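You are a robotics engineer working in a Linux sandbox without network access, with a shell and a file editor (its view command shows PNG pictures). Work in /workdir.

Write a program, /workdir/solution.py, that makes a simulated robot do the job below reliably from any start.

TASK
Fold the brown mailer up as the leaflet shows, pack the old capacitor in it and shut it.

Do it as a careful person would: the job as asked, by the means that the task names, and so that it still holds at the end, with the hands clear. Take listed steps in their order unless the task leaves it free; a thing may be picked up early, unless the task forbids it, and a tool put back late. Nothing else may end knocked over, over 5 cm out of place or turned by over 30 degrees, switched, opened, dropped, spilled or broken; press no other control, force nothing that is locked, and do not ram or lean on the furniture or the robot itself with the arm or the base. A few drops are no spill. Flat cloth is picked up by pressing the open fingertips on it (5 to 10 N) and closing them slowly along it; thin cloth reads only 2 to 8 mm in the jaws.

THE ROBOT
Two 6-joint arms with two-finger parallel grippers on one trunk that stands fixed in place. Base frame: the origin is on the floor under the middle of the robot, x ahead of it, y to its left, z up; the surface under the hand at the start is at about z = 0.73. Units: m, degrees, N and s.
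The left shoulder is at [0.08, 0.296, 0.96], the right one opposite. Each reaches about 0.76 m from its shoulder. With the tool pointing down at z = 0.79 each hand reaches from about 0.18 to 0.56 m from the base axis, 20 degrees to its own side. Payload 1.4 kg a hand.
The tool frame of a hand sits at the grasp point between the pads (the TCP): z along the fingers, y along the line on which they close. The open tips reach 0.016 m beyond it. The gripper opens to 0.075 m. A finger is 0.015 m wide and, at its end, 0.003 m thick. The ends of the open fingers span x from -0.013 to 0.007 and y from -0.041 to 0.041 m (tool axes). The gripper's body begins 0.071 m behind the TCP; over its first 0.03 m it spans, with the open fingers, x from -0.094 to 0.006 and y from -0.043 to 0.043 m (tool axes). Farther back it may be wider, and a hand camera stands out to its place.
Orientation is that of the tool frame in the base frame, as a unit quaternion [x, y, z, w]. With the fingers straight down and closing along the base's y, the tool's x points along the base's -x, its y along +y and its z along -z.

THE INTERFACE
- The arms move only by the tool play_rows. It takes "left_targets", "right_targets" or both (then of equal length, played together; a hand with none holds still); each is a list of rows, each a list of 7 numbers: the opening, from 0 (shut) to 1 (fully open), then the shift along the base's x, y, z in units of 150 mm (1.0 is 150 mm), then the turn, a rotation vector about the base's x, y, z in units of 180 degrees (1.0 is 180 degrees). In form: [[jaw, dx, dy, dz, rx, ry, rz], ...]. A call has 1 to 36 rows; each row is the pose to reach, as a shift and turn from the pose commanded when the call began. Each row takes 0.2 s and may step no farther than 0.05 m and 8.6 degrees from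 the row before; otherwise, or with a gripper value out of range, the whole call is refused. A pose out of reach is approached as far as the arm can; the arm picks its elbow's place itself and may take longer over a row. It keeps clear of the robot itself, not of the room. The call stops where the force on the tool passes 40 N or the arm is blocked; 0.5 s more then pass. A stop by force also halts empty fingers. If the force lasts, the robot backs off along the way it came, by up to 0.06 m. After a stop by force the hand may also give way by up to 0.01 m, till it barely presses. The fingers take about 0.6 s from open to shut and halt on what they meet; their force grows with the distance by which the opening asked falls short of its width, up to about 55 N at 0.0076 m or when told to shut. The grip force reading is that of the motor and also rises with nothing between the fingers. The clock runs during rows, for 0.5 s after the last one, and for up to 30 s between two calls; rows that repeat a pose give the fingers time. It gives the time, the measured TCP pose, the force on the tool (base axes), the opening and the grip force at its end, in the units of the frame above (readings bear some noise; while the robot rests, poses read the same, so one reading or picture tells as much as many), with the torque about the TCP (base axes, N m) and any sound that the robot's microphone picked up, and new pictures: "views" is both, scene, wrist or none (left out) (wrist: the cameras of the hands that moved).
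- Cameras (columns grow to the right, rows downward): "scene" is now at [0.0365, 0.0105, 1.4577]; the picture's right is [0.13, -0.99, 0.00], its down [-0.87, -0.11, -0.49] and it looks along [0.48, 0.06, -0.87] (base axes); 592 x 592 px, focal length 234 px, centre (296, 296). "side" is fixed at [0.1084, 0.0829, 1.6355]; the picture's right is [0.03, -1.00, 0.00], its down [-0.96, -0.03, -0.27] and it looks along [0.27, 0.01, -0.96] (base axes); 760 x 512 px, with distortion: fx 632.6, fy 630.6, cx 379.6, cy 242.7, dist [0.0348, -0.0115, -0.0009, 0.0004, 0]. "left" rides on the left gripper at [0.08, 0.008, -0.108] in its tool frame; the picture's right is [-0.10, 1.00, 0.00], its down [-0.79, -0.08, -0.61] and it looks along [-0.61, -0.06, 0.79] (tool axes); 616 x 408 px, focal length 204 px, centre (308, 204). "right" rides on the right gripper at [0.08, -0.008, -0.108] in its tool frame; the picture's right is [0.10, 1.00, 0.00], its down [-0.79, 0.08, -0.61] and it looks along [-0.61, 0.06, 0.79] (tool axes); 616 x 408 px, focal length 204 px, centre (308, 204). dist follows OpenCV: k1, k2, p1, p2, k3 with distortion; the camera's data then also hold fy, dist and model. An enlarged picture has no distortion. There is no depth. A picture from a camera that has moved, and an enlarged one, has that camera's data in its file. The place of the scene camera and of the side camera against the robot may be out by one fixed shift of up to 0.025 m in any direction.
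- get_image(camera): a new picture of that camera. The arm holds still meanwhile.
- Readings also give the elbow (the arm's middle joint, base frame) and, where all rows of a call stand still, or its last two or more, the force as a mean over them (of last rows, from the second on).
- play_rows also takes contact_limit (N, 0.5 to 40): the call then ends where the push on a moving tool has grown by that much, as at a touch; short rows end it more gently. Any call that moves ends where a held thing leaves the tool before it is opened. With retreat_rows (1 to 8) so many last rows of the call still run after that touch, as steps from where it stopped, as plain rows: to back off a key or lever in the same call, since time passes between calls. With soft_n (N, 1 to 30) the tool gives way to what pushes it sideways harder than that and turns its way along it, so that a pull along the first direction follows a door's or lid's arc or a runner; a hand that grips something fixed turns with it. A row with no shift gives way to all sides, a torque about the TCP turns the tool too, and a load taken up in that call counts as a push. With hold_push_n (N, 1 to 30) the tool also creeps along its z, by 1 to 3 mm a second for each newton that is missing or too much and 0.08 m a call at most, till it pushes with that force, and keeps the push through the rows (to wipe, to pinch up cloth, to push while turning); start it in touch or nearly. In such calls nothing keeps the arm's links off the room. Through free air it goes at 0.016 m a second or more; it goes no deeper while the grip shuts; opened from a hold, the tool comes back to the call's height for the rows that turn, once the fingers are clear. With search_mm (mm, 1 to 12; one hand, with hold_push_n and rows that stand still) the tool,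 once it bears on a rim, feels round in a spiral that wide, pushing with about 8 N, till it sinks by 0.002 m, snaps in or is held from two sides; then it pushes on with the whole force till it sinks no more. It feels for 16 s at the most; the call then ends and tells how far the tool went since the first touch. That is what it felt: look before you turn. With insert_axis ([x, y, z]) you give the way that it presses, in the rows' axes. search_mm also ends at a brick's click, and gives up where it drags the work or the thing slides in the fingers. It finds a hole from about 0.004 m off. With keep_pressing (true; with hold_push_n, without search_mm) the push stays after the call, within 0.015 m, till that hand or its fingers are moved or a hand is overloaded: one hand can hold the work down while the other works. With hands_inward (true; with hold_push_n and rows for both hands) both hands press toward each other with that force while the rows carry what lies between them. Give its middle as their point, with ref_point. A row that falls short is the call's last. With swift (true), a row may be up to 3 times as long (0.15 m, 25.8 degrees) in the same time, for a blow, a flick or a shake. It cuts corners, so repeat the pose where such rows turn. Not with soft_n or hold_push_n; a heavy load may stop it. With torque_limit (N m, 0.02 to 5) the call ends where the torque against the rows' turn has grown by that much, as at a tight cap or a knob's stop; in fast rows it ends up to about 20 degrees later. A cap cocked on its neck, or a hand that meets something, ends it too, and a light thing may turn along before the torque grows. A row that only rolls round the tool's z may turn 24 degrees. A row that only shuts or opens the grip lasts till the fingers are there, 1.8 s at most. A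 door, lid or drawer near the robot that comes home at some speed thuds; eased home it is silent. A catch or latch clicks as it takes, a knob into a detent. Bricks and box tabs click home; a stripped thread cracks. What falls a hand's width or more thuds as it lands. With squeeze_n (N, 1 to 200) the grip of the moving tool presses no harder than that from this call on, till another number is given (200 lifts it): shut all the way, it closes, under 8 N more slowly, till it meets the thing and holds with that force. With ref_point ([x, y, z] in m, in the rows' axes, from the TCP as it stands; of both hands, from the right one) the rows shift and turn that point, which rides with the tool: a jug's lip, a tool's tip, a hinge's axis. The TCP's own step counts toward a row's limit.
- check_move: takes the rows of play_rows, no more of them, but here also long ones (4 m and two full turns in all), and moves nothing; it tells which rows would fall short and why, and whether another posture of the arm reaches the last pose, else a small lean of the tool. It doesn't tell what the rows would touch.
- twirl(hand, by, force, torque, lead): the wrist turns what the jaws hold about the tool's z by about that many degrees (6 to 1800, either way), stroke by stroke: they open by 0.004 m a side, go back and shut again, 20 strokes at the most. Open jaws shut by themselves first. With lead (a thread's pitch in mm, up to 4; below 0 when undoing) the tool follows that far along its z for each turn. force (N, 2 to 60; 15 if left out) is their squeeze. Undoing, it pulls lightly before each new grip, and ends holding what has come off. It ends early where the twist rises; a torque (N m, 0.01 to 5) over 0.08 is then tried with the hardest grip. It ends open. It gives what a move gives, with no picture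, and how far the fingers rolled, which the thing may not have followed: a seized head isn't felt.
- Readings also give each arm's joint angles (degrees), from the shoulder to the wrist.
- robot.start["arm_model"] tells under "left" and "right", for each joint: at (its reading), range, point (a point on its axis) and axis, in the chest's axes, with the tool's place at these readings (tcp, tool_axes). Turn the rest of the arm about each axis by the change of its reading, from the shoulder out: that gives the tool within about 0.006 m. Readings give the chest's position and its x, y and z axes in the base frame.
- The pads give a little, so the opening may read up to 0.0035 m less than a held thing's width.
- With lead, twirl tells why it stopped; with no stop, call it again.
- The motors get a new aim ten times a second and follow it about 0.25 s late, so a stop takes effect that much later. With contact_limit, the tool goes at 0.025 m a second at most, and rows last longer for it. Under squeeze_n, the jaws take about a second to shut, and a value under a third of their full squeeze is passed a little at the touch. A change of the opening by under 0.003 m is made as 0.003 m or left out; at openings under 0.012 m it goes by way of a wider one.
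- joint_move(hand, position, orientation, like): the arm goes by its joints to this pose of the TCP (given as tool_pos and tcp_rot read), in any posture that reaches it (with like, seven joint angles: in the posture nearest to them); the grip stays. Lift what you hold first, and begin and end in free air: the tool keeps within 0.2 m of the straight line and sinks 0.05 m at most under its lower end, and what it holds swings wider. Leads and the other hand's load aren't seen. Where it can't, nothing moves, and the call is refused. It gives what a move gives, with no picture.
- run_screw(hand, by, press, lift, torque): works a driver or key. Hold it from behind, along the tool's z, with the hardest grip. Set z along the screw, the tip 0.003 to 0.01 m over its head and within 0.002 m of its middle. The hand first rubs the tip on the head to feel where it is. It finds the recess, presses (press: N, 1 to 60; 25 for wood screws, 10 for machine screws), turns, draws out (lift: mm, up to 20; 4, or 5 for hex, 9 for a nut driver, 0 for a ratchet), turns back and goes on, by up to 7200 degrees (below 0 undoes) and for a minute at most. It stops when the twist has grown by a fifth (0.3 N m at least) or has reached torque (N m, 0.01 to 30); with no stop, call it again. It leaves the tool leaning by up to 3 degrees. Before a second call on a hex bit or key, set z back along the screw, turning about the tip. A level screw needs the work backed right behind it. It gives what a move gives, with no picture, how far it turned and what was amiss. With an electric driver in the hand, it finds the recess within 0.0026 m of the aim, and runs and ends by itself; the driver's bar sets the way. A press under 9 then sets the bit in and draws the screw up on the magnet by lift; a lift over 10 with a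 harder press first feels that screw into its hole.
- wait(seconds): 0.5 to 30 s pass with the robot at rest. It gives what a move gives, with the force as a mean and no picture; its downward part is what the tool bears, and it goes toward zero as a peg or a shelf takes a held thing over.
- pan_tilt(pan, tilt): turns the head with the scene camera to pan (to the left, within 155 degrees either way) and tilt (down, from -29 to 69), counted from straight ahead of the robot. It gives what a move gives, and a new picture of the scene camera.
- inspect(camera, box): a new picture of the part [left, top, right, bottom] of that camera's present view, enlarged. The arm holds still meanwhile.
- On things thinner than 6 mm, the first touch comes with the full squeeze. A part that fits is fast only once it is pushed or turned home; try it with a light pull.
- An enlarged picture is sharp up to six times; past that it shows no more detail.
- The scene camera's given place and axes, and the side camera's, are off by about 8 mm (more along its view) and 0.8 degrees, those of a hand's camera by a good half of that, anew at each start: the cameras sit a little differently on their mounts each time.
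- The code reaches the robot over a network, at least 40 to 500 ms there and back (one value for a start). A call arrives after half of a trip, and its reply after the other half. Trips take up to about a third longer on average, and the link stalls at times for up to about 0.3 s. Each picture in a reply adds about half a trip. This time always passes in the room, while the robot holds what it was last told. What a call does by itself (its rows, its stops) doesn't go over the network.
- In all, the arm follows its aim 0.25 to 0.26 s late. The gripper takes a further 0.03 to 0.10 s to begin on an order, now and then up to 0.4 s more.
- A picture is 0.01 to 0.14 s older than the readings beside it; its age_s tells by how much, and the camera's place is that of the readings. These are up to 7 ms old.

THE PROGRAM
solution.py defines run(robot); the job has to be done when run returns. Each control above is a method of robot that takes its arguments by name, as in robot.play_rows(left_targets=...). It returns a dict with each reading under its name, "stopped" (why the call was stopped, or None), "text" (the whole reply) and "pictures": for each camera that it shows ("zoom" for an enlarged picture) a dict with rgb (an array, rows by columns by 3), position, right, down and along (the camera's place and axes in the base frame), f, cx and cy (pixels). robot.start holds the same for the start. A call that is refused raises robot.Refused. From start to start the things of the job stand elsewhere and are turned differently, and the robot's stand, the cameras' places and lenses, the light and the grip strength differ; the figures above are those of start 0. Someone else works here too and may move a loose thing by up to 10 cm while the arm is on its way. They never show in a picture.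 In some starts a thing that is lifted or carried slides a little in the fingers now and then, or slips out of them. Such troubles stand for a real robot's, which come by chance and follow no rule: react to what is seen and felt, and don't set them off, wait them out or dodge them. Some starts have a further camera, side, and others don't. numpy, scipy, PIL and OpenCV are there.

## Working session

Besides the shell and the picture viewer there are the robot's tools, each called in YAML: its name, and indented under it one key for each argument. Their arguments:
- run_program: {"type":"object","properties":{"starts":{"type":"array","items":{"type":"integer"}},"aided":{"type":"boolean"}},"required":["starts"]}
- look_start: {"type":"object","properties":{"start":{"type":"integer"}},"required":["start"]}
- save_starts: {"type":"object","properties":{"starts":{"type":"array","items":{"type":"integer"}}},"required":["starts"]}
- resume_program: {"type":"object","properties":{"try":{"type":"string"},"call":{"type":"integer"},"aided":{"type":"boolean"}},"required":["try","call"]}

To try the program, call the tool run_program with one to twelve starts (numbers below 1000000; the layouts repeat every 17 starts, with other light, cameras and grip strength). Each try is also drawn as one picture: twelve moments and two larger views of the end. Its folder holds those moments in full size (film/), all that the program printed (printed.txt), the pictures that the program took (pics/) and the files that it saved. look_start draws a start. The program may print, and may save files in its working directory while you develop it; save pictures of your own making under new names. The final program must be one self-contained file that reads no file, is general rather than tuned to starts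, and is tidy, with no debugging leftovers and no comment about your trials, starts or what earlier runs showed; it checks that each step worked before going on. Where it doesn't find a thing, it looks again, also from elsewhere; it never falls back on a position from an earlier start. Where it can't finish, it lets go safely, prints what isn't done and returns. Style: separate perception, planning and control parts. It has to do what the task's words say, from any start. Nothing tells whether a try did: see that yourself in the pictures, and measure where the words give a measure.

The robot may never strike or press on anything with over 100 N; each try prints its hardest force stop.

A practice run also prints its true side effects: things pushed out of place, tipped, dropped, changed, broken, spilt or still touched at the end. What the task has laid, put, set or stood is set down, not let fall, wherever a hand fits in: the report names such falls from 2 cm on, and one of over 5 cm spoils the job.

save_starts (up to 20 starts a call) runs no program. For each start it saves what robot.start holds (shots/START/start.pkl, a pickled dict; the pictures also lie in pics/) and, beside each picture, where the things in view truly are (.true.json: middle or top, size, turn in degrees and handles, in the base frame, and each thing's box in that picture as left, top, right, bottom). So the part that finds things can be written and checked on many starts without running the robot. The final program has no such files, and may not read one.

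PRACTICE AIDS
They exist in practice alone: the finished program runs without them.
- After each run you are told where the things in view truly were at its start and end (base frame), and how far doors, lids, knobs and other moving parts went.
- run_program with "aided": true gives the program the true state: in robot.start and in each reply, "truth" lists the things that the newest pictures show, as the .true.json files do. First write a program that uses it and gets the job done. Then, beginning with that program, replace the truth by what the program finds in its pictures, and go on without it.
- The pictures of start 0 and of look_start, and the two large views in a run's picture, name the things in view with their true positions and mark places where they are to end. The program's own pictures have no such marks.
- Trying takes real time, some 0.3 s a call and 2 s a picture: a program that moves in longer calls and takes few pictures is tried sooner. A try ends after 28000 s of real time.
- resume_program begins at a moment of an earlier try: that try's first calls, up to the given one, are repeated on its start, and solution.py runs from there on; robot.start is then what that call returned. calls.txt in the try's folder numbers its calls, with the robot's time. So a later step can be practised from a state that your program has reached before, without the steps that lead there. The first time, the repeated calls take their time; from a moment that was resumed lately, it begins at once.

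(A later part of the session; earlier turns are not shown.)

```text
truly, parts that move: brown mailer front wall turns from 90 (shut) to 0 (open) degrees: 0 at the start, 0 to 14.3 on the way, 0.1 at the end; brown mailer right front ear turns from 90 (shut) to 0 (open) degrees: -0 at the start, -0 to -0 on the way, 0 at the end; brown mailer left front ear turns from 90 (shut) to 0 (open) degrees: -0 at the start, -0 to -0 on the way, 0 at the end; brown mailer right outer wall turns from 90 (shut) to 0 (open) degrees: -0 at the start, -0 to 0.1 on the way, 0.1 at the end; brown mailer right wall top turns from 90 (shut) to 0 (open) degrees: 0 at the start, 0 to 0 on the way, -0 at the end; brown mailer left outer wall turns from 90 (shut) to 0 (open) degrees: -0 at the start, -0 to 0.1 on the way, 0.1 at the end; brown mailer right inner wall turns from 90 (shut) to 0 (open) degrees: 0 at the start, 0 to 0 on the way, -0 at the end; brown mailer back wall turns from 90 (shut) to 0 (open) degrees: -0 at the start, -0 to -0 on the way, 0 at the end
Not done: curling a flap
t 530 real 628 dict_values([1, 15]) fw=-2 bw=-2 l=2 tf=-1 rfe=-2 rbe=-1 row=-1 rwt=-1 riw=3 rlw=-0 lfe=-1 lbe=-1 low=-2 lwt=1 liw=1 llw=-0

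start 41: the program ran to its end; ended at 1313 s after 601 calls; force stops 0; side effects: none; picture: runs/078_start41/film.png
truly, at the start (base frame, m): brown mailer middle [0.364, 0.199, 0.731], turned -79.0 degrees; old capacitor middle [0.351, -0.083, 0.746], turned -156.0 degrees; brown mailer inside top [0.367, 0.2, 0.733], turned -79.0 degrees; brown mailer left outer wall middle [0.341, 0.316, 0.731], turned to -0.0 degrees (shut 90.0, open 0.0); brown mailer left wall top middle [0.336, 0.344, 0.731], turned to 0.0 degrees (shut 90.0, open 0.0); brown mailer left inner wall middle [0.33, 0.372, 0.731], turned to 0.0 degrees (shut 90.0, open 0.0); brown mailer left back ear middle [0.419, 0.325, 0.731], turned to 0.0 degrees (shut 90.0, open 0.0); brown mailer left front ear middle [0.265, 0.296, 0.731], turned to -0.0 degrees (shut 90.0, open 0.0); brown mailer right front ear middle [0.308, 0.073, 0.731], turned to -0.0 degrees (shut 90.0, open 0.0); brown mailer right inner wall middle [0.397, 0.026, 0.731], turned to 0.0 degrees (shut 90.0, open 0.0); brown mailer back wall middle [0.442, 0.214, 0.731], turned to -0.0 degrees (shut 90.0, open 0.0); brown mailer left lid wing middle [0.501, 0.328, 0.731], turned to 0.0 degrees (shut 90.0, open 0.0); brown mailer right wall top middle [0.391, 0.054, 0.731], turned to 0.0 degrees (shut 90.0, open 0.0); brown mailer right outer wall middle [0.386, 0.082, 0.731], turned to -0.0 degrees (shut 90.0, open 0.0); brown mailer front wall middle [0.286, 0.184, 0.731], turned to 0.0 degrees (shut 90.0, open 0.0); brown mailer lid middle [0.518, 0.229, 0.731], turned to -0.0 degrees (shut 90.0, open 0.0)
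truly, at the end (base frame, m): brown mailer middle [0.404, -0.008, 0.731], turned -76.0 degrees; old capacitor middle [0.397, -0.025, 0.749], turned -70.0 degrees; brown mailer inside top [0.408, -0.007, 0.733], turned -76.0 degrees; brown mailer right wall top middle [0.426, -0.096, 0.783], turned to 84.6 degrees (shut 90.0, open 0.0); brown mailer right front ear middle [0.397, -0.103, 0.756], turned to 89.5 degrees (shut 90.0, open 0.0); brown mailer right outer wall middle [0.427, -0.099, 0.757], turned to 89.5 degrees (shut 90.0, open 0.0); brown mailer right inner wall middle [0.425, -0.092, 0.758], turned to 94.5 degrees (shut 90.0, open 0.0); brown mailer right lid wing middle [0.424, -0.086, 0.762], turned to 96.5 degrees (shut 90.0, open 0.0); brown mailer left wall top middle [0.382, 0.079, 0.782], turned to 91.5 degrees (shut 90.0, open 0.0); brown mailer right back ear middle [0.456, -0.088, 0.755], turned to 89.5 degrees (shut 90.0, open 0.0); brown mailer left outer wall middle [0.381, 0.082, 0.757], turned to 89.4 degrees (shut 90.0, open 0.0); brown mailer left back ear middle [0.411, 0.087, 0.755], turned to 89.5 degrees (shut 90.0, open 0.0); brown mailer left lid wing middle [0.384, 0.072, 0.762], turned to 88.9 degrees (shut 90.0, open 0.0); brown mailer left inner wall middle [0.383, 0.076, 0.757], turned to 87.7 degrees (shut 90.0, open 0.0); brown mailer left front ear middle [0.352, 0.072, 0.756], turned to 89.5 degrees (shut 90.0, open 0.0); brown mailer lid middle [0.405, -0.008, 0.78], turned to 91.5 degrees (shut 90.0, open 0.0)
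truly, parts that move: brown mailer left outer wall turns from 90 (shut) to 0 (open) degrees: -0 at the start, -0.1 to 90.7 on the way, 89.4 at the end; brown mailer left wall top turns from 90 (shut) to 0 (open) degrees: 0 at the start, -1.5 to 93 on the way, 91.5 at the end; brown mailer left inner wall turns from 90 (shut) to 0 (open) degrees: 0 at the start, -0.1 to 134.9 on the way, 87.7 at the end; brown mailer left back ear turns from 90 (shut) to 0 (open) degrees: 0 at the start, -55.4 to 153.9 on the way, 89.5 at the end; brown mailer left front ear turns from 90 (shut) to 0 (open) degrees: -0 at the start, -55.2 to 161.4 on the way, 89.5 at the end; brown mailer right front ear turns from 90 (shut) to 0 (open) degrees: -0 at the start, -55.2 to 160.8 on the way, 89.5 at the end; brown mailer right inner wall turns from 90 (shut) to 0 (open) degrees: 0 at the start, -0.1 to 132.8 on the way, 94.5 at the end; brown mailer back wall turns from 90 (shut) to 0 (open) degrees: -0 at the start, -0 to 157 on the way, 91.1 at the end
t 1311 real 1861 dict_values([1, 4, 3, 4, 1, 4, 2, 2, 2, 1, 2, 1, 1]) fw=88 bw=91 l=91 tf=108 rfe=90 rbe=90 row=89 rwt=90 riw=90 rlw=97 lfe=90 lbe=90 low=89 lwt=90 liw=90 llw=89

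start 44: the program ran to its end; ended at 1627 s after 749 calls; force stops 1, the hardest at 50 N; side effects: none; picture: runs/078_start44/film.png
truly, at the start (base frame, m): brown mailer middle [0.465, 0.164, 0.731], turned -117.0 degrees; old capacitor middle [0.478, -0.145, 0.746], turned -58.0 degrees; brown mailer inside top [0.468, 0.162, 0.733], turned -117.0 degrees; brown mailer front wall middle [0.394, 0.2, 0.731], turned to 0.0 degrees (shut 90.0, open 0.0); brown mailer right front ear middle [0.343, 0.099, 0.731], turned to -0.0 degrees (shut 90.0, open 0.0); brown mailer left front ear middle [0.447, 0.3, 0.731], turned to -0.0 degrees (shut 90.0, open 0.0); brown mailer right outer wall middle [0.41, 0.058, 0.731], turned to -0.0 degrees (shut 90.0, open 0.0); brown mailer left outer wall middle [0.519, 0.269, 0.731], turned to -0.0 degrees (shut 90.0, open 0.0); brown mailer right wall top middle [0.397, 0.032, 0.731], turned to 0.0 degrees (shut 90.0, open 0.0); brown mailer left wall top middle [0.533, 0.295, 0.731], turned to 0.0 degrees (shut 90.0, open 0.0); brown mailer right inner wall middle [0.384, 0.007, 0.731], turned to 0.0 degrees (shut 90.0, open 0.0); brown mailer left inner wall middle [0.546, 0.32, 0.731], turned to 0.0 degrees (shut 90.0, open 0.0); brown mailer back wall middle [0.535, 0.127, 0.731], turned to -0.0 degrees (shut 90.0, open 0.0); brown mailer right back ear middle [0.482, 0.027, 0.731], turned to 0.0 degrees (shut 90.0, open 0.0); brown mailer left back ear middle [0.586, 0.228, 0.731], turned to 0.0 degrees (shut 90.0, open 0.0); brown mailer lid middle [0.605, 0.091, 0.731], turned to -0.0 degrees (shut 90.0, open 0.0)
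truly, at the end (base frame, m): brown mailer middle [0.417, -0.007, 0.731], turned -91.0 degrees; old capacitor middle [0.463, -0.313, 0.746], turned 0.0 degrees; brown mailer inside top [0.421, -0.007, 0.733], turned -91.0 degrees; brown mailer right lid wing middle [0.477, -0.108, 0.836], turned to 3.4 degrees (shut 90.0, open 0.0); brown mailer right wall top middle [0.415, -0.132, 0.775], turned to 30.2 degrees (shut 90.0, open 0.0); brown mailer right inner wall middle [0.416, -0.108, 0.785], turned to 83.5 degrees (shut 90.0, open 0.0); brown mailer left lid wing middle [0.481, 0.093, 0.836], turned to -0.1 degrees (shut 90.0, open 0.0); brown mailer left inner wall middle [0.42, 0.159, 0.756], turned to 48.4 degrees (shut 90.0, open 0.0); brown mailer right outer wall middle [0.416, -0.116, 0.752], turned to 51.6 degrees (shut 90.0, open 0.0); brown mailer right front ear middle [0.385, -0.098, 0.756], turned to 86.4 degrees (shut 90.0, open 0.0); brown mailer tuck flap middle [0.469, -0.008, 0.904], turned to 43.6 degrees (shut 90.0, open 0.0); brown mailer right back ear middle [0.448, -0.098, 0.757], turned to 86.8 degrees (shut 90.0, open 0.0); brown mailer left wall top middle [0.42, 0.141, 0.736], turned to 0.4 degrees (shut 90.0, open 0.0); brown mailer left front ear middle [0.388, 0.083, 0.756], turned to 91.2 degrees (shut 90.0, open 0.0); brown mailer left outer wall middle [0.419, 0.112, 0.733], turned to 4.2 degrees (shut 90.0, open 0.0); brown mailer lid middle [0.479, -0.008, 0.835], turned to -0.1 degrees (shut 90.0, open 0.0)
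truly, parts that move: brown mailer front wall turns from 90 (shut) to 0 (open) degrees: 0 at the start, 0 to 163 on the way, 88.7 at the end; brown mailer right front ear turns from 90 (shut) to 0 (open) degrees: -0 at the start, -78.7 to 162.2 on the way, 86.4 at the end; brown mailer left front ear turns from 90 (shut) to 0 (open) degrees: -0 at the start, -78.7 to 164.4 on the way, 91.2 at the end; brown mailer right outer wall turns from 90 (shut) to 0 (open) degrees: -0 at the start, -0.1 to 91.3 on the way, 51.6 at the end; brown mailer left outer wall turns from 90 (shut) to 0 (open) degrees: -0 at the start, -0.1 to 19.5 on the way, 4.2 at the end; brown mailer right wall top turns from 90 (shut) to 0 (open) degrees: 0 at the start, -3.6 to 60.3 on the way, 30.2 at the end; brown mailer left wall top turns from 90 (shut) to 0 (open) degrees: 0 at the start, -0.1 to 11.5 on the way, 0.4 at the end; brown mailer right inner wall turns from 90 (shut) to 0 (open) degrees: 0 at the start, 0 to 146.5 on the way, 83.5 at the end
Not done: rolling the sides
t 1624 real 2340 dict_values([1, 4, 6, 4, 1, 5, 5, 1, 7]) fw=89 bw=86 l=0 tf=43 rfe=87 rbe=86 row=55 rwt=1 riw=110 rlw=4 lfe=90 lbe=84 low=5 lwt=-6 liw=54 llw=0

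start 63: the program ran to its end; ended at 1238 s after 596 calls; force stops 0; side effects: none; picture: runs/078_start63/film.png
truly, at the start (base frame, m): brown mailer middle [0.408, -0.046, 0.731], turned -96.0 degrees; old capacitor middle [0.505, -0.298, 0.746], turned -76.0 degrees; brown mailer inside top [0.412, -0.046, 0.733], turned -96.0 degrees; brown mailer left front ear middle [0.343, 0.076, 0.731], turned to -0.0 degrees (shut 90.0, open 0.0); brown mailer left outer wall middle [0.421, 0.073, 0.731], turned to -0.0 degrees (shut 90.0, open 0.0); brown mailer left wall top middle [0.424, 0.101, 0.731], turned to 0.0 degrees (shut 90.0, open 0.0); brown mailer left inner wall middle [0.427, 0.129, 0.731], turned to 0.0 degrees (shut 90.0, open 0.0); brown mailer front wall middle [0.329, -0.037, 0.731], turned to 0.0 degrees (shut 90.0, open 0.0); brown mailer left back ear middle [0.498, 0.059, 0.731], turned to 0.0 degrees (shut 90.0, open 0.0); brown mailer right inner wall middle [0.389, -0.221, 0.731], turned to 0.0 degrees (shut 90.0, open 0.0); brown mailer right front ear middle [0.318, -0.15, 0.731], turned to -0.0 degrees (shut 90.0, open 0.0); brown mailer right wall top middle [0.392, -0.193, 0.731], turned to 0.0 degrees (shut 90.0, open 0.0); brown mailer right outer wall middle [0.395, -0.164, 0.731], turned to -0.0 degrees (shut 90.0, open 0.0); brown mailer back wall middle [0.487, -0.054, 0.731], turned to -0.0 degrees (shut 90.0, open 0.0); brown mailer right back ear middle [0.473, -0.167, 0.731], turned to 0.0 degrees (shut 90.0, open 0.0); brown mailer left lid wing middle [0.577, 0.037, 0.731], turned to 0.0 degrees (shut 90.0, open 0.0)
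truly, at the end (base frame, m): brown mailer middle [0.421, -0.002, 0.731], turned -91.0 degrees; old capacitor middle [0.426, 0.01, 0.749], turned 88.0 degrees; brown mailer inside top [0.425, -0.002, 0.733], turned -91.0 degrees; brown mailer right lid wing middle [0.469, -0.103, 0.836], turned to 1.2 degrees (shut 90.0, open 0.0); brown mailer right wall top middle [0.419, -0.092, 0.782], turned to 92.5 degrees (shut 90.0, open 0.0); brown mailer left lid wing middle [0.465, 0.096, 0.836], turned to 27.7 degrees (shut 90.0, open 0.0); brown mailer tuck flap middle [0.458, -0.003, 0.905], turned to 30.6 degrees (shut 90.0, open 0.0); brown mailer right outer wall middle [0.419, -0.095, 0.757], turned to 89.5 degrees (shut 90.0, open 0.0); brown mailer right front ear middle [0.388, -0.091, 0.756], turned to 89.5 degrees (shut 90.0, open 0.0); brown mailer right inner wall middle [0.419, -0.088, 0.757], turned to 86.7 degrees (shut 90.0, open 0.0); brown mailer right back ear middle [0.449, -0.092, 0.755], turned to 89.5 degrees (shut 90.0, open 0.0); brown mailer left wall top middle [0.422, 0.089, 0.783], turned to 79.3 degrees (shut 90.0, open 0.0); brown mailer lid middle [0.472, -0.003, 0.835], turned to 1.5 degrees (shut 90.0, open 0.0); brown mailer left front ear middle [0.392, 0.089, 0.756], turned to 89.5 degrees (shut 90.0, open 0.0); brown mailer left outer wall middle [0.423, 0.092, 0.757], turned to 89.6 degrees (shut 90.0, open 0.0); brown mailer left inner wall middle [0.422, 0.085, 0.759], turned to 99.8 degrees (shut 90.0, open 0.0)
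truly, parts that move: brown mailer left front ear turns from 90 (shut) to 0 (open) degrees: -0 at the start, -77.1 to 160.6 on the way, 89.5 at the end; brown mailer left outer wall turns from 90 (shut) to 0 (open) degrees: -0 at the start, -0.1 to 90.7 on the way, 89.6 at the end; brown mailer left wall top turns from 90 (shut) to 0 (open) degrees: 0 at the start, -1.1 to 80.9 on the way, 79.3 at the end; brown mailer left inner wall turns from 90 (shut) to 0 (open) degrees: 0 at the start, 0 to 137.8 on the way, 99.8 at the end; brown mailer front wall turns from 90 (shut) to 0 (open) degrees: 0 at the start, 0 to 160.6 on the way, 90 at the end; brown mailer left back ear turns from 90 (shut) to 0 (open) degrees: 0 at the start, -57.2 to 157.7 on the way, 89.5 at the end; brown mailer right inner wall turns from 90 (shut) to 0 (open) degrees: 0 at the start, 0 to 132.9 on the way, 86.7 at the end; brown mailer right front ear turns from 90 (shut) to 0 (open) degrees: -0 at the start, -77.1 to 162.3 on the way, 89.5 at the end
Not done: folding the wings
t 1237 real 1798 dict_values([1, 4, 2, 4, 1, 4, 2, 2, 2, 1, 6]) fw=90 bw=91 l=2 tf=30 rfe=90 rbe=90 row=90 rwt=90 riw=90 rlw=1 lfe=90 lbe=90 low=90 lwt=90 liw=90 llw=29

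start 48: the program ran to its end; ended at 430 s after 255 calls; force stops 0; side effects: none; picture: runs/078_start48/film.png
truly, at the start (base frame, m): brown mailer middle [0.375, 0.158, 0.731], turned -68.0 degrees; old capacitor middle [0.271, -0.112, 0.746], turned -177.0 degrees; brown mailer inside top [0.379, 0.16, 0.733], turned -68.0 degrees; brown mailer left outer wall middle [0.331, 0.269, 0.731], turned to -0.0 degrees (shut 90.0, open 0.0); brown mailer left wall top middle [0.32, 0.295, 0.731], turned to 0.0 degrees (shut 90.0, open 0.0); brown mailer left inner wall middle [0.31, 0.322, 0.731], turned to 0.0 degrees (shut 90.0, open 0.0); brown mailer left back ear middle [0.406, 0.292, 0.731], turned to 0.0 degrees (shut 90.0, open 0.0); brown mailer left front ear middle [0.26, 0.234, 0.731], turned to -0.0 degrees (shut 90.0, open 0.0); brown mailer left lid wing middle [0.485, 0.31, 0.731], turned to 0.0 degrees (shut 90.0, open 0.0); brown mailer back wall middle [0.449, 0.188, 0.731], turned to -0.0 degrees (shut 90.0, open 0.0); brown mailer front wall middle [0.302, 0.129, 0.731], turned to 0.0 degrees (shut 90.0, open 0.0); brown mailer lid middle [0.521, 0.216, 0.731], turned to -0.0 degrees (shut 90.0, open 0.0); brown mailer tuck flap middle [0.59, 0.244, 0.731], turned to -0.0 degrees (shut 90.0, open 0.0); brown mailer right back ear middle [0.49, 0.082, 0.731], turned to 0.0 degrees (shut 90.0, open 0.0); brown mailer right outer wall middle [0.419, 0.048, 0.731], turned to -0.0 degrees (shut 90.0, open 0.0); brown mailer right front ear middle [0.345, 0.024, 0.731], turned to -0.0 degrees (shut 90.0, open 0.0)
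truly, at the end (base frame, m): brown mailer middle [0.372, -0.02, 0.731], turned -117.0 degrees; old capacitor middle [0.291, -0.334, 0.746], turned -180.0 degrees; brown mailer inside top [0.376, -0.022, 0.733], turned -117.0 degrees; brown mailer left front ear middle [0.362, 0.107, 0.756], turned to -34.7 degrees (shut 90.0, open 0.0); brown mailer left inner wall middle [0.45, 0.134, 0.745], turned to 30.6 degrees (shut 90.0, open 0.0); brown mailer left wall top middle [0.439, 0.111, 0.732], turned to 0.4 degrees (shut 90.0, open 0.0); brown mailer right inner wall middle [0.293, -0.178, 0.732], turned to -0.0 degrees (shut 90.0, open 0.0); brown mailer right back ear middle [0.391, -0.157, 0.732], turned to 0.1 degrees (shut 90.0, open 0.0); brown mailer right wall top middle [0.306, -0.152, 0.732], turned to -0.0 degrees (shut 90.0, open 0.0); brown mailer left outer wall middle [0.426, 0.086, 0.732], turned to 0.1 degrees (shut 90.0, open 0.0); brown mailer right lid wing middle [0.469, -0.182, 0.732], turned to 0.0 degrees (shut 90.0, open 0.0); brown mailer right outer wall middle [0.319, -0.127, 0.732], turned to 0.4 degrees (shut 90.0, open 0.0); brown mailer right front ear middle [0.263, -0.087, 0.756], turned to -34.7 degrees (shut 90.0, open 0.0); brown mailer front wall middle [0.324, 0.004, 0.757], turned to 89.8 degrees (shut 90.0, open 0.0); brown mailer left back ear middle [0.493, 0.045, 0.732], turned to 0.6 degrees (shut 90.0, open 0.0); brown mailer back wall middle [0.444, -0.056, 0.731], turned to -0.0 degrees (shut 90.0, open 0.0)
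truly, parts that move: brown mailer left outer wall turns from 90 (shut) to 0 (open) degrees: -0 at the start, -0.1 to 0.6 on the way, 0.1 at the end; brown mailer left wall top turns from 90 (shut) to 0 (open) degrees: 0 at the start, 0 to 13 on the way, 0.4 at the end; brown mailer left inner wall turns from 90 (shut) to 0 (open) degrees: 0 at the start, 0 to 65.3 on the way, 30.6 at the end; brown mailer left back ear turns from 90 (shut) to 0 (open) degrees: 0 at the start, 0 to 0.6 on the way, 0.6 at the end; brown mailer left front ear turns from 90 (shut) to 0 (open) degrees: -0 at the start, -72.6 to -0 on the way, -34.7 at the end; brown mailer left lid wing turns from 90 (shut) to 0 (open) degrees: 0 at the start, 0 to 0.8 on the way, 0.8 at the end; brown mailer back wall turns from 90 (shut) to 0 (open) degrees: -0 at the start, -0.2 to 0.3 on the way, -0 at the end; brown mailer front wall turns from 90 (shut) to 0 (open) degrees: 0 at the start, 0 to 159.2 on the way, 89.8 at the end
Not done: curling a flap
t 428 real 503 dict_values([1, 15, 1, 2]) fw=89 bw=0 l=-0 tf=-1 rfe=-35 rbe=1 row=-1 rwt=-6 riw=10 rlw=2 lfe=-34 lbe=1 low=2 lwt=-10 liw=40 llw=2

start 49: the program ran to its end; ended at 1333 s after 740 calls; force stops 0; side effects: none; picture: runs/078_start49/film.png
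truly, at the start (base frame, m): brown mailer middle [0.375, 0.099, 0.731], turned -66.0 degrees; old capacitor middle [0.405, -0.228, 0.746], turned -160.0 degrees; brown mailer inside top [0.379, 0.101, 0.733], turned -66.0 degrees; brown mailer left outer wall middle [0.328, 0.209, 0.731], turned to -0.0 degrees (shut 90.0, open 0.0); brown mailer left wall top middle [0.316, 0.235, 0.731], turned to 0.0 degrees (shut 90.0, open 0.0); brown mailer left inner wall middle [0.305, 0.261, 0.731], turned to 0.0 degrees (shut 90.0, open 0.0); brown mailer left back ear middle [0.402, 0.235, 0.731], turned to 0.0 degrees (shut 90.0, open 0.0); brown mailer left front ear middle [0.258, 0.172, 0.731], turned to -0.0 degrees (shut 90.0, open 0.0); brown mailer back wall middle [0.448, 0.131, 0.731], turned to -0.0 degrees (shut 90.0, open 0.0); brown mailer front wall middle [0.303, 0.068, 0.731], turned to 0.0 degrees (shut 90.0, open 0.0); brown mailer left lid wing middle [0.481, 0.255, 0.731], turned to 0.0 degrees (shut 90.0, open 0.0); brown mailer lid middle [0.52, 0.162, 0.731], turned to -0.0 degrees (shut 90.0, open 0.0); brown mailer right outer wall middle [0.423, -0.01, 0.731], turned to -0.0 degrees (shut 90.0, open 0.0); brown mailer right back ear middle [0.492, 0.027, 0.731], turned to 0.0 degrees (shut 90.0, open 0.0); brown mailer right front ear middle [0.349, -0.036, 0.731], turned to -0.0 degrees (shut 90.0, open 0.0); brown mailer tuck flap middle [0.588, 0.192, 0.731], turned to -0.0 degrees (shut 90.0, open 0.0)
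truly, at the end (base frame, m): brown mailer middle [0.385, -0.005, 0.731], turned -86.0 degrees; old capacitor middle [0.384, -0.015, 0.749], turned -86.0 degrees; brown mailer inside top [0.389, -0.005, 0.733], turned -86.0 degrees; brown mailer right wall top middle [0.391, -0.095, 0.782], turned to 89.7 degrees (shut 90.0, open 0.0); brown mailer right outer wall middle [0.391, -0.098, 0.757], turned to 89.4 degrees (shut 90.0, open 0.0); brown mailer right front ear middle [0.36, -0.097, 0.756], turned to 89.5 degrees (shut 90.0, open 0.0); brown mailer right lid wing middle [0.39, -0.087, 0.762], turned to 88.7 degrees (shut 90.0, open 0.0); brown mailer right inner wall middle [0.39, -0.091, 0.757], turned to 89.5 degrees (shut 90.0, open 0.0); brown mailer right back ear middle [0.421, -0.093, 0.755], turned to 89.5 degrees (shut 90.0, open 0.0); brown mailer left wall top middle [0.379, 0.085, 0.783], turned to 88.3 degrees (shut 90.0, open 0.0); brown mailer left outer wall middle [0.379, 0.088, 0.757], turned to 89.4 degrees (shut 90.0, open 0.0); brown mailer lid middle [0.385, -0.005, 0.78], turned to 91.5 degrees (shut 90.0, open 0.0); brown mailer left back ear middle [0.409, 0.087, 0.755], turned to 89.5 degrees (shut 90.0, open 0.0); brown mailer left lid wing middle [0.38, 0.077, 0.762], turned to 88.8 degrees (shut 90.0, open 0.0); brown mailer left inner wall middle [0.379, 0.081, 0.758], turned to 90.9 degrees (shut 90.0, open 0.0); brown mailer left front ear middle [0.348, 0.083, 0.756], turned to 89.5 degrees (shut 90.0, open 0.0)
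truly, parts that move: brown mailer left outer wall turns from 90 (shut) to 0 (open) degrees: -0 at the start, -0.1 to 90.7 on the way, 89.4 at the end; brown mailer left wall top turns from 90 (shut) to 0 (open) degrees: 0 at the start, -1 to 89.6 on the way, 88.3 at the end; brown mailer left inner wall turns from 90 (shut) to 0 (open) degrees: 0 at the start, -0.1 to 136.6 on the way, 90.9 at the end; brown mailer left back ear turns from 90 (shut) to 0 (open) degrees: 0 at the start, -49.2 to 156.1 on the way, 89.5 at the end; brown mailer left front ear turns from 90 (shut) to 0 (open) degrees: -0 at the start, -77.7 to 159.2 on the way, 89.5 at the end; brown mailer back wall turns from 90 (shut) to 0 (open) degrees: -0 at the start, -0 to 155.2 on the way, 91.1 at the end; brown mailer front wall turns from 90 (shut) to 0 (open) degrees: 0 at the start, 0 to 160.8 on the way, 89.3 at the end; brown mailer left lid wing turns from 90 (shut) to 0 (open) degrees: 0 at the start, -2.7 to 164.4 on the way, 88.8 at the end
t 1332 real 2025 dict_values([1, 5, 3, 4, 1, 4, 5, 2, 3, 1, 2, 1, 1]) fw=88 bw=91 l=90 tf=92 rfe=90 rbe=90 row=89 rwt=90 riw=90 rlw=87 lfe=90 lbe=90 low=89 lwt=90 liw=90 llw=87

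start 50: the program ran to its end; ended at 1275 s after 655 calls; force stops 0; side effects: none; picture: runs/078_start50/film.png
truly, at the start (base frame, m): brown mailer middle [0.494, 0.059, 0.731], turned 62.0 degrees; old capacitor middle [0.427, -0.217, 0.746], turned 66.0 degrees; brown mailer inside top [0.491, 0.061, 0.733], turned 62.0 degrees; brown mailer lid middle [0.355, 0.134, 0.731], turned to -0.0 degrees (shut 90.0, open 0.0); brown mailer left lid wing middle [0.307, 0.046, 0.731], turned to 0.0 degrees (shut 90.0, open 0.0); brown mailer tuck flap middle [0.29, 0.169, 0.731], turned to -0.0 degrees (shut 90.0, open 0.0); brown mailer back wall middle [0.424, 0.097, 0.731], turned to -0.0 degrees (shut 90.0, open 0.0); brown mailer left back ear middle [0.372, -0.004, 0.731], turned to 0.0 degrees (shut 90.0, open 0.0); brown mailer right lid wing middle [0.401, 0.223, 0.731], turned to 0.0 degrees (shut 90.0, open 0.0); brown mailer right back ear middle [0.479, 0.196, 0.731], turned to 0.0 degrees (shut 90.0, open 0.0); brown mailer left outer wall middle [0.438, -0.046, 0.731], turned to -0.0 degrees (shut 90.0, open 0.0); brown mailer left wall top middle [0.425, -0.071, 0.731], turned to 0.0 degrees (shut 90.0, open 0.0); brown mailer left inner wall middle [0.411, -0.096, 0.731], turned to 0.0 degrees (shut 90.0, open 0.0); brown mailer right outer wall middle [0.55, 0.164, 0.731], turned to -0.0 degrees (shut 90.0, open 0.0); brown mailer front wall middle [0.564, 0.022, 0.731], turned to 0.0 degrees (shut 90.0, open 0.0); brown mailer left front ear middle [0.51, -0.077, 0.731], turned to -0.0 degrees (shut 90.0, open 0.0)
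truly, at the end (base frame, m): brown mailer middle [0.421, 0.012, 0.731], turned -86.0 degrees; old capacitor middle [0.427, 0.018, 0.749], turned 95.0 degrees; brown mailer inside top [0.425, 0.013, 0.733], turned -86.0 degrees; brown mailer left lid wing middle [0.448, 0.098, 0.836], turned to 87.5 degrees (shut 90.0, open 0.0); brown mailer right lid wing middle [0.469, -0.081, 0.836], turned to 35.9 degrees (shut 90.0, open 0.0); brown mailer left wall top middle [0.414, 0.102, 0.783], turned to 79.3 degrees (shut 90.0, open 0.0); brown mailer right wall top middle [0.427, -0.078, 0.783], turned to 88.0 degrees (shut 90.0, open 0.0); brown mailer right front ear middle [0.397, -0.08, 0.756], turned to 89.5 degrees (shut 90.0, open 0.0); brown mailer left front ear middle [0.383, 0.1, 0.756], turned to 89.5 degrees (shut 90.0, open 0.0); brown mailer left outer wall middle [0.414, 0.106, 0.757], turned to 89.5 degrees (shut 90.0, open 0.0); brown mailer right outer wall middle [0.428, -0.081, 0.757], turned to 89.4 degrees (shut 90.0, open 0.0); brown mailer left inner wall middle [0.414, 0.099, 0.759], turned to 99.8 degrees (shut 90.0, open 0.0); brown mailer right inner wall middle [0.427, -0.074, 0.758], turned to 91.2 degrees (shut 90.0, open 0.0); brown mailer tuck flap middle [0.459, 0.015, 0.906], turned to 30.4 degrees (shut 90.0, open 0.0); brown mailer left back ear middle [0.444, 0.105, 0.755], turned to 89.5 degrees (shut 90.0, open 0.0); brown mailer right back ear middle [0.458, -0.075, 0.755], turned to 89.5 degrees (shut 90.0, open 0.0)
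truly, parts that move: brown mailer lid turns from 90 (shut) to 0 (open) degrees: -0 at the start, -4.8 to 6.9 on the way, 1.3 at the end; brown mailer left lid wing turns from 90 (shut) to 0 (open) degrees: 0 at the start, -1 to 164.7 on the way, 87.5 at the end; brown mailer tuck flap turns from 90 (shut) to 0 (open) degrees: -0 at the start, -0 to 64.8 on the way, 30.4 at the end; brown mailer back wall turns from 90 (shut) to 0 (open) degrees: -0 at the start, -0.3 to 155.8 on the way, 90.3 at the end; brown mailer left back ear turns from 90 (shut) to 0 (open) degrees: 0 at the start, -51 to 155.7 on the way, 89.5 at the end; brown mailer right lid wing turns from 90 (shut) to 0 (open) degrees: 0 at the start, -1 to 43.9 on the way, 35.9 at the end; brown mailer right back ear turns from 90 (shut) to 0 (open) degrees: 0 at the start, -51 to 155.9 on the way, 89.5 at the end; brown mailer left outer wall turns from 90 (shut) to 0 (open) degrees: -0 at the start, -0.5 to 90.7 on the way, 89.5 at the end
Not done: folding the wings
t 1275 real 1897 dict_values([1, 5, 5, 4, 1, 4, 2, 2, 2, 1, 6]) fw=89 bw=90 l=2 tf=31 rfe=90 rbe=90 row=90 rwt=90 riw=90 rlw=37 lfe=90 lbe=90 low=90 lwt=90 liw=90 llw=88

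start 51: the program ran to its end; ended at 1271 s after 650 calls; force stops 0; side effects: none; picture: runs/078_start51/film.png
truly, at the start (base frame, m): brown mailer middle [0.35, 0.159, 0.731], turned -133.0 degrees; old capacitor middle [0.317, -0.072, 0.746], turned -130.0 degrees; brown mailer inside top [0.353, 0.156, 0.733], turned -133.0 degrees; brown mailer right back ear middle [0.329, 0.023, 0.731], turned to 0.0 degrees (shut 90.0, open 0.0); brown mailer right inner wall middle [0.229, 0.031, 0.731], turned to 0.0 degrees (shut 90.0, open 0.0); brown mailer right wall top middle [0.248, 0.051, 0.731], turned to 0.0 degrees (shut 90.0, open 0.0); brown mailer right outer wall middle [0.268, 0.072, 0.731], turned to -0.0 degrees (shut 90.0, open 0.0); brown mailer front wall middle [0.293, 0.213, 0.731], turned to 0.0 degrees (shut 90.0, open 0.0); brown mailer right lid wing middle [0.396, -0.023, 0.731], turned to 0.0 degrees (shut 90.0, open 0.0); brown mailer left front ear middle [0.371, 0.295, 0.731], turned to -0.0 degrees (shut 90.0, open 0.0); brown mailer right front ear middle [0.215, 0.13, 0.731], turned to -0.0 degrees (shut 90.0, open 0.0); brown mailer left outer wall middle [0.432, 0.245, 0.731], turned to -0.0 degrees (shut 90.0, open 0.0); brown mailer back wall middle [0.408, 0.104, 0.731], turned to -0.0 degrees (shut 90.0, open 0.0); brown mailer left wall top middle [0.452, 0.266, 0.731], turned to 0.0 degrees (shut 90.0, open 0.0); brown mailer lid middle [0.464, 0.05, 0.731], turned to -0.0 degrees (shut 90.0, open 0.0); brown mailer left inner wall middle [0.471, 0.287, 0.731], turned to 0.0 degrees (shut 90.0, open 0.0)
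truly, at the end (base frame, m): brown mailer middle [0.429, -0.011, 0.731], turned -104.0 degrees; old capacitor middle [0.43, -0.022, 0.749], turned -104.0 degrees; brown mailer inside top [0.433, -0.012, 0.733], turned -104.0 degrees; brown mailer right lid wing middle [0.456, -0.121, 0.836], turned to -0.4 degrees (shut 90.0, open 0.0); brown mailer right wall top middle [0.408, -0.098, 0.782], turned to 93.3 degrees (shut 90.0, open 0.0); brown mailer tuck flap middle [0.466, -0.02, 0.906], turned to 28.4 degrees (shut 90.0, open 0.0); brown mailer right outer wall middle [0.407, -0.102, 0.757], turned to 89.5 degrees (shut 90.0, open 0.0); brown mailer right back ear middle [0.437, -0.106, 0.755], turned to 89.5 degrees (shut 90.0, open 0.0); brown mailer right inner wall middle [0.409, -0.095, 0.757], turned to 85.9 degrees (shut 90.0, open 0.0); brown mailer right front ear middle [0.378, -0.091, 0.756], turned to 89.5 degrees (shut 90.0, open 0.0); brown mailer left lid wing middle [0.495, 0.075, 0.836], turned to 25.5 degrees (shut 90.0, open 0.0); brown mailer left wall top middle [0.451, 0.077, 0.783], turned to 87.5 degrees (shut 90.0, open 0.0); brown mailer lid middle [0.479, -0.023, 0.835], turned to 1.5 degrees (shut 90.0, open 0.0); brown mailer left front ear middle [0.421, 0.084, 0.756], turned to 89.5 degrees (shut 90.0, open 0.0); brown mailer left outer wall middle [0.451, 0.08, 0.757], turned to 89.4 degrees (shut 90.0, open 0.0); brown mailer left inner wall middle [0.45, 0.073, 0.758], turned to 91.6 degrees (shut 90.0, open 0.0)
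truly, parts that move: brown mailer right back ear turns from 90 (shut) to 0 (open) degrees: 0 at the start, -41.6 to 156.7 on the way, 89.5 at the end; brown mailer right inner wall turns from 90 (shut) to 0 (open) degrees: 0 at the start, 0 to 136.1 on the way, 85.9 at the end; brown mailer right wall top turns from 90 (shut) to 0 (open) degrees: 0 at the start, -1 to 95 on the way, 93.3 at the end; brown mailer right outer wall turns from 90 (shut) to 0 (open) degrees: -0 at the start, -0.1 to 90.7 on the way, 89.5 at the end; brown mailer front wall turns from 90 (shut) to 0 (open) degrees: 0 at the start, 0 to 149.6 on the way, 89.5 at the end; brown mailer right lid wing turns from 90 (shut) to 0 (open) degrees: 0 at the start, -0.4 to 6.4 on the way, -0.4 at the end; brown mailer left front ear turns from 90 (shut) to 0 (open) degrees: -0 at the start, -29.2 to 159.9 on the way, 89.5 at the end; brown mailer right front ear turns from 90 (shut) to 0 (open) degrees: -0 at the start, -29.2 to 161.7 on the way, 89.5 at the end
Not done: folding the wings
t 1270 real 1901 dict_values([1, 4, 3, 5, 1, 4, 2, 2, 2, 1, 6]) fw=89 bw=91 l=2 tf=28 rfe=90 rbe=90 row=90 rwt=90 riw=90 rlw=-1 lfe=90 lbe=90 low=90 lwt=90 liw=90 llw=25

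start 54: the program ran to its end; ended at 1161 s after 593 calls; force stops 0; side effects: none; picture: runs/078_start54/film.png
truly, at the start (base frame, m): brown mailer middle [0.392, 0.292, 0.731], turned -158.0 degrees; old capacitor middle [0.355, -0.083, 0.746], turned 35.0 degrees; brown mailer inside top [0.393, 0.288, 0.733], turned -158.0 degrees; brown mailer right lid wing middle [0.359, 0.107, 0.731], turned to 0.0 degrees (shut 90.0, open 0.0); brown mailer front wall middle [0.362, 0.365, 0.731], turned to 0.0 degrees (shut 90.0, open 0.0); brown mailer right front ear middle [0.257, 0.321, 0.731], turned to -0.0 degrees (shut 90.0, open 0.0); brown mailer right back ear middle [0.316, 0.177, 0.731], turned to 0.0 degrees (shut 90.0, open 0.0); brown mailer right outer wall middle [0.282, 0.247, 0.731], turned to -0.0 degrees (shut 90.0, open 0.0); brown mailer right wall top middle [0.255, 0.236, 0.731], turned to -0.0 degrees (shut 90.0, open 0.0); brown mailer left front ear middle [0.467, 0.407, 0.731], turned to -0.0 degrees (shut 90.0, open 0.0); brown mailer tuck flap middle [0.479, 0.077, 0.731], turned to -0.0 degrees (shut 90.0, open 0.0); brown mailer right inner wall middle [0.229, 0.225, 0.731], turned to -0.0 degrees (shut 90.0, open 0.0); brown mailer lid middle [0.451, 0.146, 0.731], turned to -0.0 degrees (shut 90.0, open 0.0); brown mailer left outer wall middle [0.502, 0.337, 0.731], turned to -0.0 degrees (shut 90.0, open 0.0); brown mailer back wall middle [0.422, 0.218, 0.731], turned to -0.0 degrees (shut 90.0, open 0.0); brown mailer left wall top middle [0.529, 0.348, 0.731], turned to 0.0 degrees (shut 90.0, open 0.0)
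truly, at the end (base frame, m): brown mailer middle [0.402, -0.008, 0.731], turned -91.0 degrees; old capacitor middle [0.393, -0.009, 0.749], turned 91.0 degrees; brown mailer inside top [0.406, -0.008, 0.733], turned -91.0 degrees; brown mailer right wall top middle [0.401, -0.098, 0.783], turned to 86.0 degrees (shut 90.0, open 0.0); brown mailer right outer wall middle [0.401, -0.102, 0.757], turned to 89.5 degrees (shut 90.0, open 0.0); brown mailer right front ear middle [0.37, -0.098, 0.756], turned to 89.5 degrees (shut 90.0, open 0.0); brown mailer right lid wing middle [0.401, -0.09, 0.762], turned to 88.9 degrees (shut 90.0, open 0.0); brown mailer right inner wall middle [0.401, -0.095, 0.758], turned to 93.1 degrees (shut 90.0, open 0.0); brown mailer right back ear middle [0.431, -0.099, 0.755], turned to 89.5 degrees (shut 90.0, open 0.0); brown mailer left wall top middle [0.402, 0.082, 0.783], turned to 79.0 degrees (shut 90.0, open 0.0); brown mailer left front ear middle [0.371, 0.082, 0.756], turned to 89.5 degrees (shut 90.0, open 0.0); brown mailer left outer wall middle [0.402, 0.085, 0.757], turned to 89.6 degrees (shut 90.0, open 0.0); brown mailer left inner wall middle [0.402, 0.078, 0.759], turned to 100.0 degrees (shut 90.0, open 0.0); brown mailer left lid wing middle [0.403, 0.074, 0.762], turned to 88.8 degrees (shut 90.0, open 0.0); brown mailer lid middle [0.402, -0.008, 0.78], turned to 91.5 degrees (shut 90.0, open 0.0); brown mailer left back ear middle [0.432, 0.082, 0.755], turned to 89.5 degrees (shut 90.0, open 0.0)
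truly, parts that move: brown mailer right lid wing turns from 90 (shut) to 0 (open) degrees: 0 at the start, -0.4 to 163.4 on the way, 88.9 at the end; brown mailer front wall turns from 90 (shut) to 0 (open) degrees: 0 at the start, 0 to 160.7 on the way, 89.3 at the end; brown mailer right front ear turns from 90 (shut) to 0 (open) degrees: -0 at the start, -77 to 163.2 on the way, 89.5 at the end; brown mailer right back ear turns from 90 (shut) to 0 (open) degrees: 0 at the start, -41 to 157 on the way, 89.5 at the end; brown mailer right outer wall turns from 90 (shut) to 0 (open) degrees: -0 at the start, -0.1 to 90.7 on the way, 89.5 at the end; brown mailer right wall top turns from 90 (shut) to 0 (open) degrees: -0 at the start, -1.2 to 87.5 on the way, 86 at the end; brown mailer left front ear turns from 90 (shut) to 0 (open) degrees: -0 at the start, -77 to 158.9 on the way, 89.5 at the end; brown mailer tuck flap turns from 90 (shut) to 0 (open) degrees: -0 at the start, -0 to 117.3 on the way, 88 at the end
t 1160 real 1764 dict_values([1, 6, 3, 2, 1, 4, 2, 2, 2, 1, 2, 1, 1]) fw=88 bw=92 l=87 tf=100 rfe=90 rbe=90 row=90 rwt=90 riw=90 rlw=90 lfe=90 lbe=90 low=90 lwt=90 liw=90 llw=89

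start 56: the program ran to its end; ended at 1586 s after 759 calls; force stops 1, the hardest at 49 N; side effects: none; picture: runs/078_start56/film.png
truly, at the start (base frame, m): brown mailer middle [0.504, 0.256, 0.731], turned -103.0 degrees; old capacitor middle [0.443, 0.006, 0.746], turned -22.0 degrees; brown mailer inside top [0.508, 0.255, 0.733], turned -103.0 degrees; brown mailer front wall middle [0.426, 0.273, 0.731], turned to 0.0 degrees (shut 90.0, open 0.0); brown mailer right front ear middle [0.402, 0.163, 0.731], turned to -0.0 degrees (shut 90.0, open 0.0); brown mailer left front ear middle [0.453, 0.384, 0.731], turned to -0.0 degrees (shut 90.0, open 0.0); brown mailer right outer wall middle [0.477, 0.14, 0.731], turned to -0.0 degrees (shut 90.0, open 0.0); brown mailer right wall top middle [0.471, 0.112, 0.731], turned to 0.0 degrees (shut 90.0, open 0.0); brown mailer right inner wall middle [0.465, 0.084, 0.731], turned to 0.0 degrees (shut 90.0, open 0.0); brown mailer left outer wall middle [0.53, 0.372, 0.731], turned to -0.0 degrees (shut 90.0, open 0.0); brown mailer left wall top middle [0.536, 0.4, 0.731], turned to 0.0 degrees (shut 90.0, open 0.0); brown mailer back wall middle [0.581, 0.238, 0.731], turned to -0.0 degrees (shut 90.0, open 0.0); brown mailer right back ear middle [0.555, 0.128, 0.731], turned to 0.0 degrees (shut 90.0, open 0.0); brown mailer left inner wall middle [0.543, 0.428, 0.731], turned to 0.0 degrees (shut 90.0, open 0.0); brown mailer left back ear middle [0.605, 0.349, 0.731], turned to 0.0 degrees (shut 90.0, open 0.0); brown mailer lid middle [0.657, 0.221, 0.731], turned to -0.0 degrees (shut 90.0, open 0.0)
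truly, at the end (base frame, m): brown mailer middle [0.394, 0.005, 0.731], turned -88.0 degrees; old capacitor middle [0.411, 0.017, 0.749], turned 93.0 degrees; brown mailer inside top [0.398, 0.005, 0.733], turned -88.0 degrees; brown mailer right wall top middle [0.397, -0.086, 0.783], turned to 83.2 degrees (shut 90.0, open 0.0); brown mailer right front ear middle [0.367, -0.087, 0.756], turned to 89.5 degrees (shut 90.0, open 0.0); brown mailer right outer wall middle [0.398, -0.089, 0.757], turned to 89.5 degrees (shut 90.0, open 0.0); brown mailer left wall top middle [0.391, 0.095, 0.783], turned to 87.6 degrees (shut 90.0, open 0.0); brown mailer right inner wall middle [0.397, -0.082, 0.758], turned to 95.9 degrees (shut 90.0, open 0.0); brown mailer right lid wing middle [0.397, -0.078, 0.762], turned to 89.4 degrees (shut 90.0, open 0.0); brown mailer left front ear middle [0.36, 0.094, 0.756], turned to 89.5 degrees (shut 90.0, open 0.0); brown mailer right back ear middle [0.427, -0.084, 0.755], turned to 89.5 degrees (shut 90.0, open 0.0); brown mailer left outer wall middle [0.391, 0.098, 0.757], turned to 89.4 degrees (shut 90.0, open 0.0); brown mailer left inner wall middle [0.391, 0.091, 0.758], turned to 91.6 degrees (shut 90.0, open 0.0); brown mailer left lid wing middle [0.392, 0.087, 0.762], turned to 88.9 degrees (shut 90.0, open 0.0); brown mailer left back ear middle [0.421, 0.096, 0.755], turned to 89.5 degrees (shut 90.0, open 0.0); brown mailer lid middle [0.395, 0.005, 0.78], turned to 91.5 degrees (shut 90.0, open 0.0)
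truly, parts that move: brown mailer front wall turns from 90 (shut) to 0 (open) degrees: 0 at the start, 0 to 162.6 on the way, 89.3 at the end; brown mailer right front ear turns from 90 (shut) to 0 (open) degrees: -0 at the start, -78.4 to 161.9 on the way, 89.5 at the end; brown mailer left front ear turns from 90 (shut) to 0 (open) degrees: -0 at the start, -78.4 to 162.2 on the way, 89.5 at the end; brown mailer right outer wall turns from 90 (shut) to 0 (open) degrees: -0 at the start, -0.1 to 93.6 on the way, 89.5 at the end; brown mailer right wall top turns from 90 (shut) to 0 (open) degrees: 0 at the start, -0.8 to 84.7 on the way, 83.2 at the end; brown mailer right inner wall turns from 90 (shut) to 0 (open) degrees: 0 at the start, 0 to 139.3 on the way, 95.9 at the end; brown mailer left outer wall turns from 90 (shut) to 0 (open) degrees: -0 at the start, -0.1 to 90.7 on the way, 89.4 at the end; brown mailer left wall top turns from 90 (shut) to 0 (open) degrees: 0 at the start, -1.1 to 88.6 on the way, 87.6 at the end
t 1585 real 2342 dict_values([1, 4, 4, 4, 1, 5, 5, 2, 4, 1, 2, 1]) fw=88 bw=91 l=91 tf=112 rfe=90 rbe=90 row=89 rwt=90 riw=90 rlw=89 lfe=90 lbe=90 low=90 lwt=90 liw=90 llw=89
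```

```bash
cd /workdir; for r in 63 51; do awk '/folding the wings/{n++} n>=1 && n<=2' runs/078_start$r/log.txt | cut -c1-200 | sed 's/rfe=.*liw=90//'; done;  awk '/folding the wings/{n++} n>=1 && n<=2' runs/078_start54/log.txt | cut -c1-200| sed 's/rfe=.*liw=90//'
```

```text
## folding the wings call 502 @1022
  fitted 5->5 
   confirm 0.93 0.93 0 0
   hold p -2,9,45 e -2,4,5 F 2,-3,-15 |  @1031
   in p -112,59,95 e -1,-2,-5 F 1,0,0 w 40 | l=1 llw=3 @1039
   push p -34,55,113 e 8,-4,14 F 6,2,-3 w 30 | llw=38 @1046
   clamp p -42,57,107 e 0,1,7 F 0,1,-1 w 14 | llw=19 @1050
   out p -123,63,118 e 0,-1,-1 F -2,-1,2 w 70 | llw=32 @1054
   = 416,3 yaw -87.4 can 420,3 93 fw=89 bw=90 tf=29  llw=29 call 521 #24 ag 0.94 TRUE lwt=79 liw=100
## folding the wings call 521 @1066
  fitted 5->5 [[16, 0, 0], [0, 0, 0], [0, 0, 0], [0, 0, 0]]
   confirm 0.93 0.93 0 0
   hold p -5,7,45 e -4,3,5 F 1,-1,-17 |  @1074
   in p -109,40,94 e -1,-4,-6 F 1,1,0 w 40 |  @1082
   push p -35,55,112 e 7,-1,12 F 5,1,-2 w 29 | llw=37 @1088
   clamp p -43,57,106 e -1,2,7 F 0,0,-1 w 14 | llw=18 @1092
   out p -123,62,117 e 0,0,-2 F -2,-1,2 w 70 | llw=32 @1096
   = 416,3 yaw -87.5 can 421,3 92 fw=89 bw=90 tf=29  llw=29 call 540 #25 ag 0.90 TRUE lwt=79 liw=100
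## folding the wings call 556 @1060
  fitted 7->7 
   confirm 0.92 0.92 0 0
   hold p -3,4,44 e -5,1,4 F 2,-2,-15 |  @1067
   in p -113,61,95 e -1,-1,-4 F 2,1,-1 w 41 | llw=2 @1076
   push p -33,54,112 e 9,-5,12 F 5,1,-2 w 29 | fw=89 l=0 llw=40 @1082
   clamp p -44,58,107 e -2,0,7 F 0,0,-1 w 14 | llw=20 @1086
   out p -123,64,117 e 0,-2,-1 F -2,-2,2 w 70 | llw=33 @1090
   = 419,8 yaw -87.7 can 423,6 93 fw=88 bw=90 tf=28  llw=32 call 575 #26 ag 0.82
## folding the wings call 575 @1103
  fitted 7->7 
   confirm 0.94 0.94 0 0
   hold p -5,4,44 e -7,0,4 F 2,-2,-15 |  @1111
   in p -107,42,96 e 0,-2,-3 F 1,0,0 w 40 |  @1119
   push p -32,55,111 e 10,-2,11 F 4,1,-2 w 30 | bw=91 llw=36 @1124
   clamp p -43,57,103 e -1,2,3 F -1,0,0 w 14 | rwt=93 llw=22 @1128
   out p -124,63,118 e -1,0,-1 F -1,0,1 w 70 | llw=29 @1132
   = 420,6 yaw -89.2 can 424,4 90 fw=88 bw=90 tf=28  llw=29 call 594 #27 ag 0.82
## folding the wings call 515 @1006
  fitted 7->7 
   confirm 0.94 0.94 0 0
   hold p -1,7,43 e -4,2,3 F 2,-2,-14 |  @1014
   in p -112,62,96 e -1,-1,-4 F 1,0,0 w 40 |  @1022
   push p -31,54,105 e 11,-6,6 F 3,0,-1 w 30 | llw=140 @1028
   clamp p -37,55,104 e 5,-3,4 F -2,0,0 w 14 | llw=164 @1032
   out p -122,64,118 e 1,-1,0 F -2,-1,1 w 70 | llw=88 @1036
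   = 417,6 yaw -90.6 can 423,3 88 fw=88 bw=90 tf=34  llw=88 call 534 #25 ag 0.96 TRUE lwt=78 liw=101
## folding the wings call 534 @1048
  fitted 5->5 
   confirm 0.96 0.96 0 0
   hold p 8,7,45 e 5,1,5 F -1,-1,-17 |  @1056
   in p 113,59,95 e 1,-1,-4 F -1,0,0 w 40 | l=0 rlw=2 @1064
   push p 33,55,106 e -9,-4,6 F -3,1,0 w 30 | rlw=140 @1070
   clamp p 36,56,105 e -6,0,5 F 3,0,0 w 15 | l=-1 rlw=163 @1074
   out p 124,64,116 e 1,0,-2 F 1,0,1 w 70 | rlw=89 @1077
   = 418,6 yaw -90.7 can 424,3 88 fw=88 bw=91 tf=33  llw=88 call 553 #26 ag 0.86 TRUE lwt=78 liw=101
## folding the tuck flap call 553 @1090
  fitted 7->7 
   confirm 0.95 0.95 0 0
   hold p -72,-17,57 e 3,-1,3 F 0,0,-18 |  @1100
   in p 35,43,166 e 0,-3,-2 F -1,2,-2 w 60 |  @1104
   pinch p 32,48,169 e -3,2,1 F 0,1,-2 w 2 |  @1110
   push p 33,95,149 e -2,3,3 F 2,0,-1 w 2 | bw=85 l=-23 tf=104 @1113
   out p 53,29,202 e -1,1,2 F 1,-3,3 w 45 | bw=89 l=-9 tf=57 lwt=80 liw=100 @1119
   = 418,6 yaw -90.7 can 424,3 89 fw=88 bw=90 l=-9 tf=58  llw=89 call 572 #27 ag 0.96 TRUE lwt=79 liw=100
## shutting the lid call 572 @1130
   confirm 0.99 0.99 0 0
   in p 0,52,180 e 0,1,5 F -1,1,-1 w 63 |  @1136
   push p 1,-47,94 e 1,4,-6 F 2,2,1 w 63 | bw=92 l=51 tf=94 @1141
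   bend p 0,-40,82 e 0,-2,-5 F 1,2,-7 w 47 | l=59 tf=117 @1145
   enter p 1,-44,55 e 1,0,-5 F 1,4,-5 w 47 | l=75 @1146
   free p 16,-17,52 e 16,-19,-20 F -1,-2,-6 w 75 | l=91 tf=88 box 13,-15,1 y-0 t0 @1148
   press p 13,-16,54 e 13,-17,-14 F -1,-1,-14 w 75 |  box 13,-16,1 y-0 t0 @1149
   press p 12,-16,54 e 12,-16,-8 F -2,0,-18 w 75 |  box 13,-16,1 y-0 t0 @1150
   press p 13,-18,53 e 13,-17,-4 F -2,2,-23 w 75 |  box 13,-16,1 y-0 t0 @1151
   press p 15,-18,49 e 15,-17,-5 F -2,3,-27 w 75 |  box 13,-15,1 y-0 t0 @1152
   press p 13,-17,49 e 13,-16,-4 F -2,3,-31 w 75 |  box 13,-15,1 y-0 t0 @1153
   out p 1,-1,123 e 1,0,-1 F 1,-2,4 w 75 |  box 13,-15,1 y-0 t0 @1156
   = 402,-8 yaw -90.7 can 408,-11 -91 fw=88 bw=92 l=87 tf=100  llw=89 call 594 #28 ag 0.97 TRUE l=92 lwt=79 liw=100 CAN OFF 
end
```

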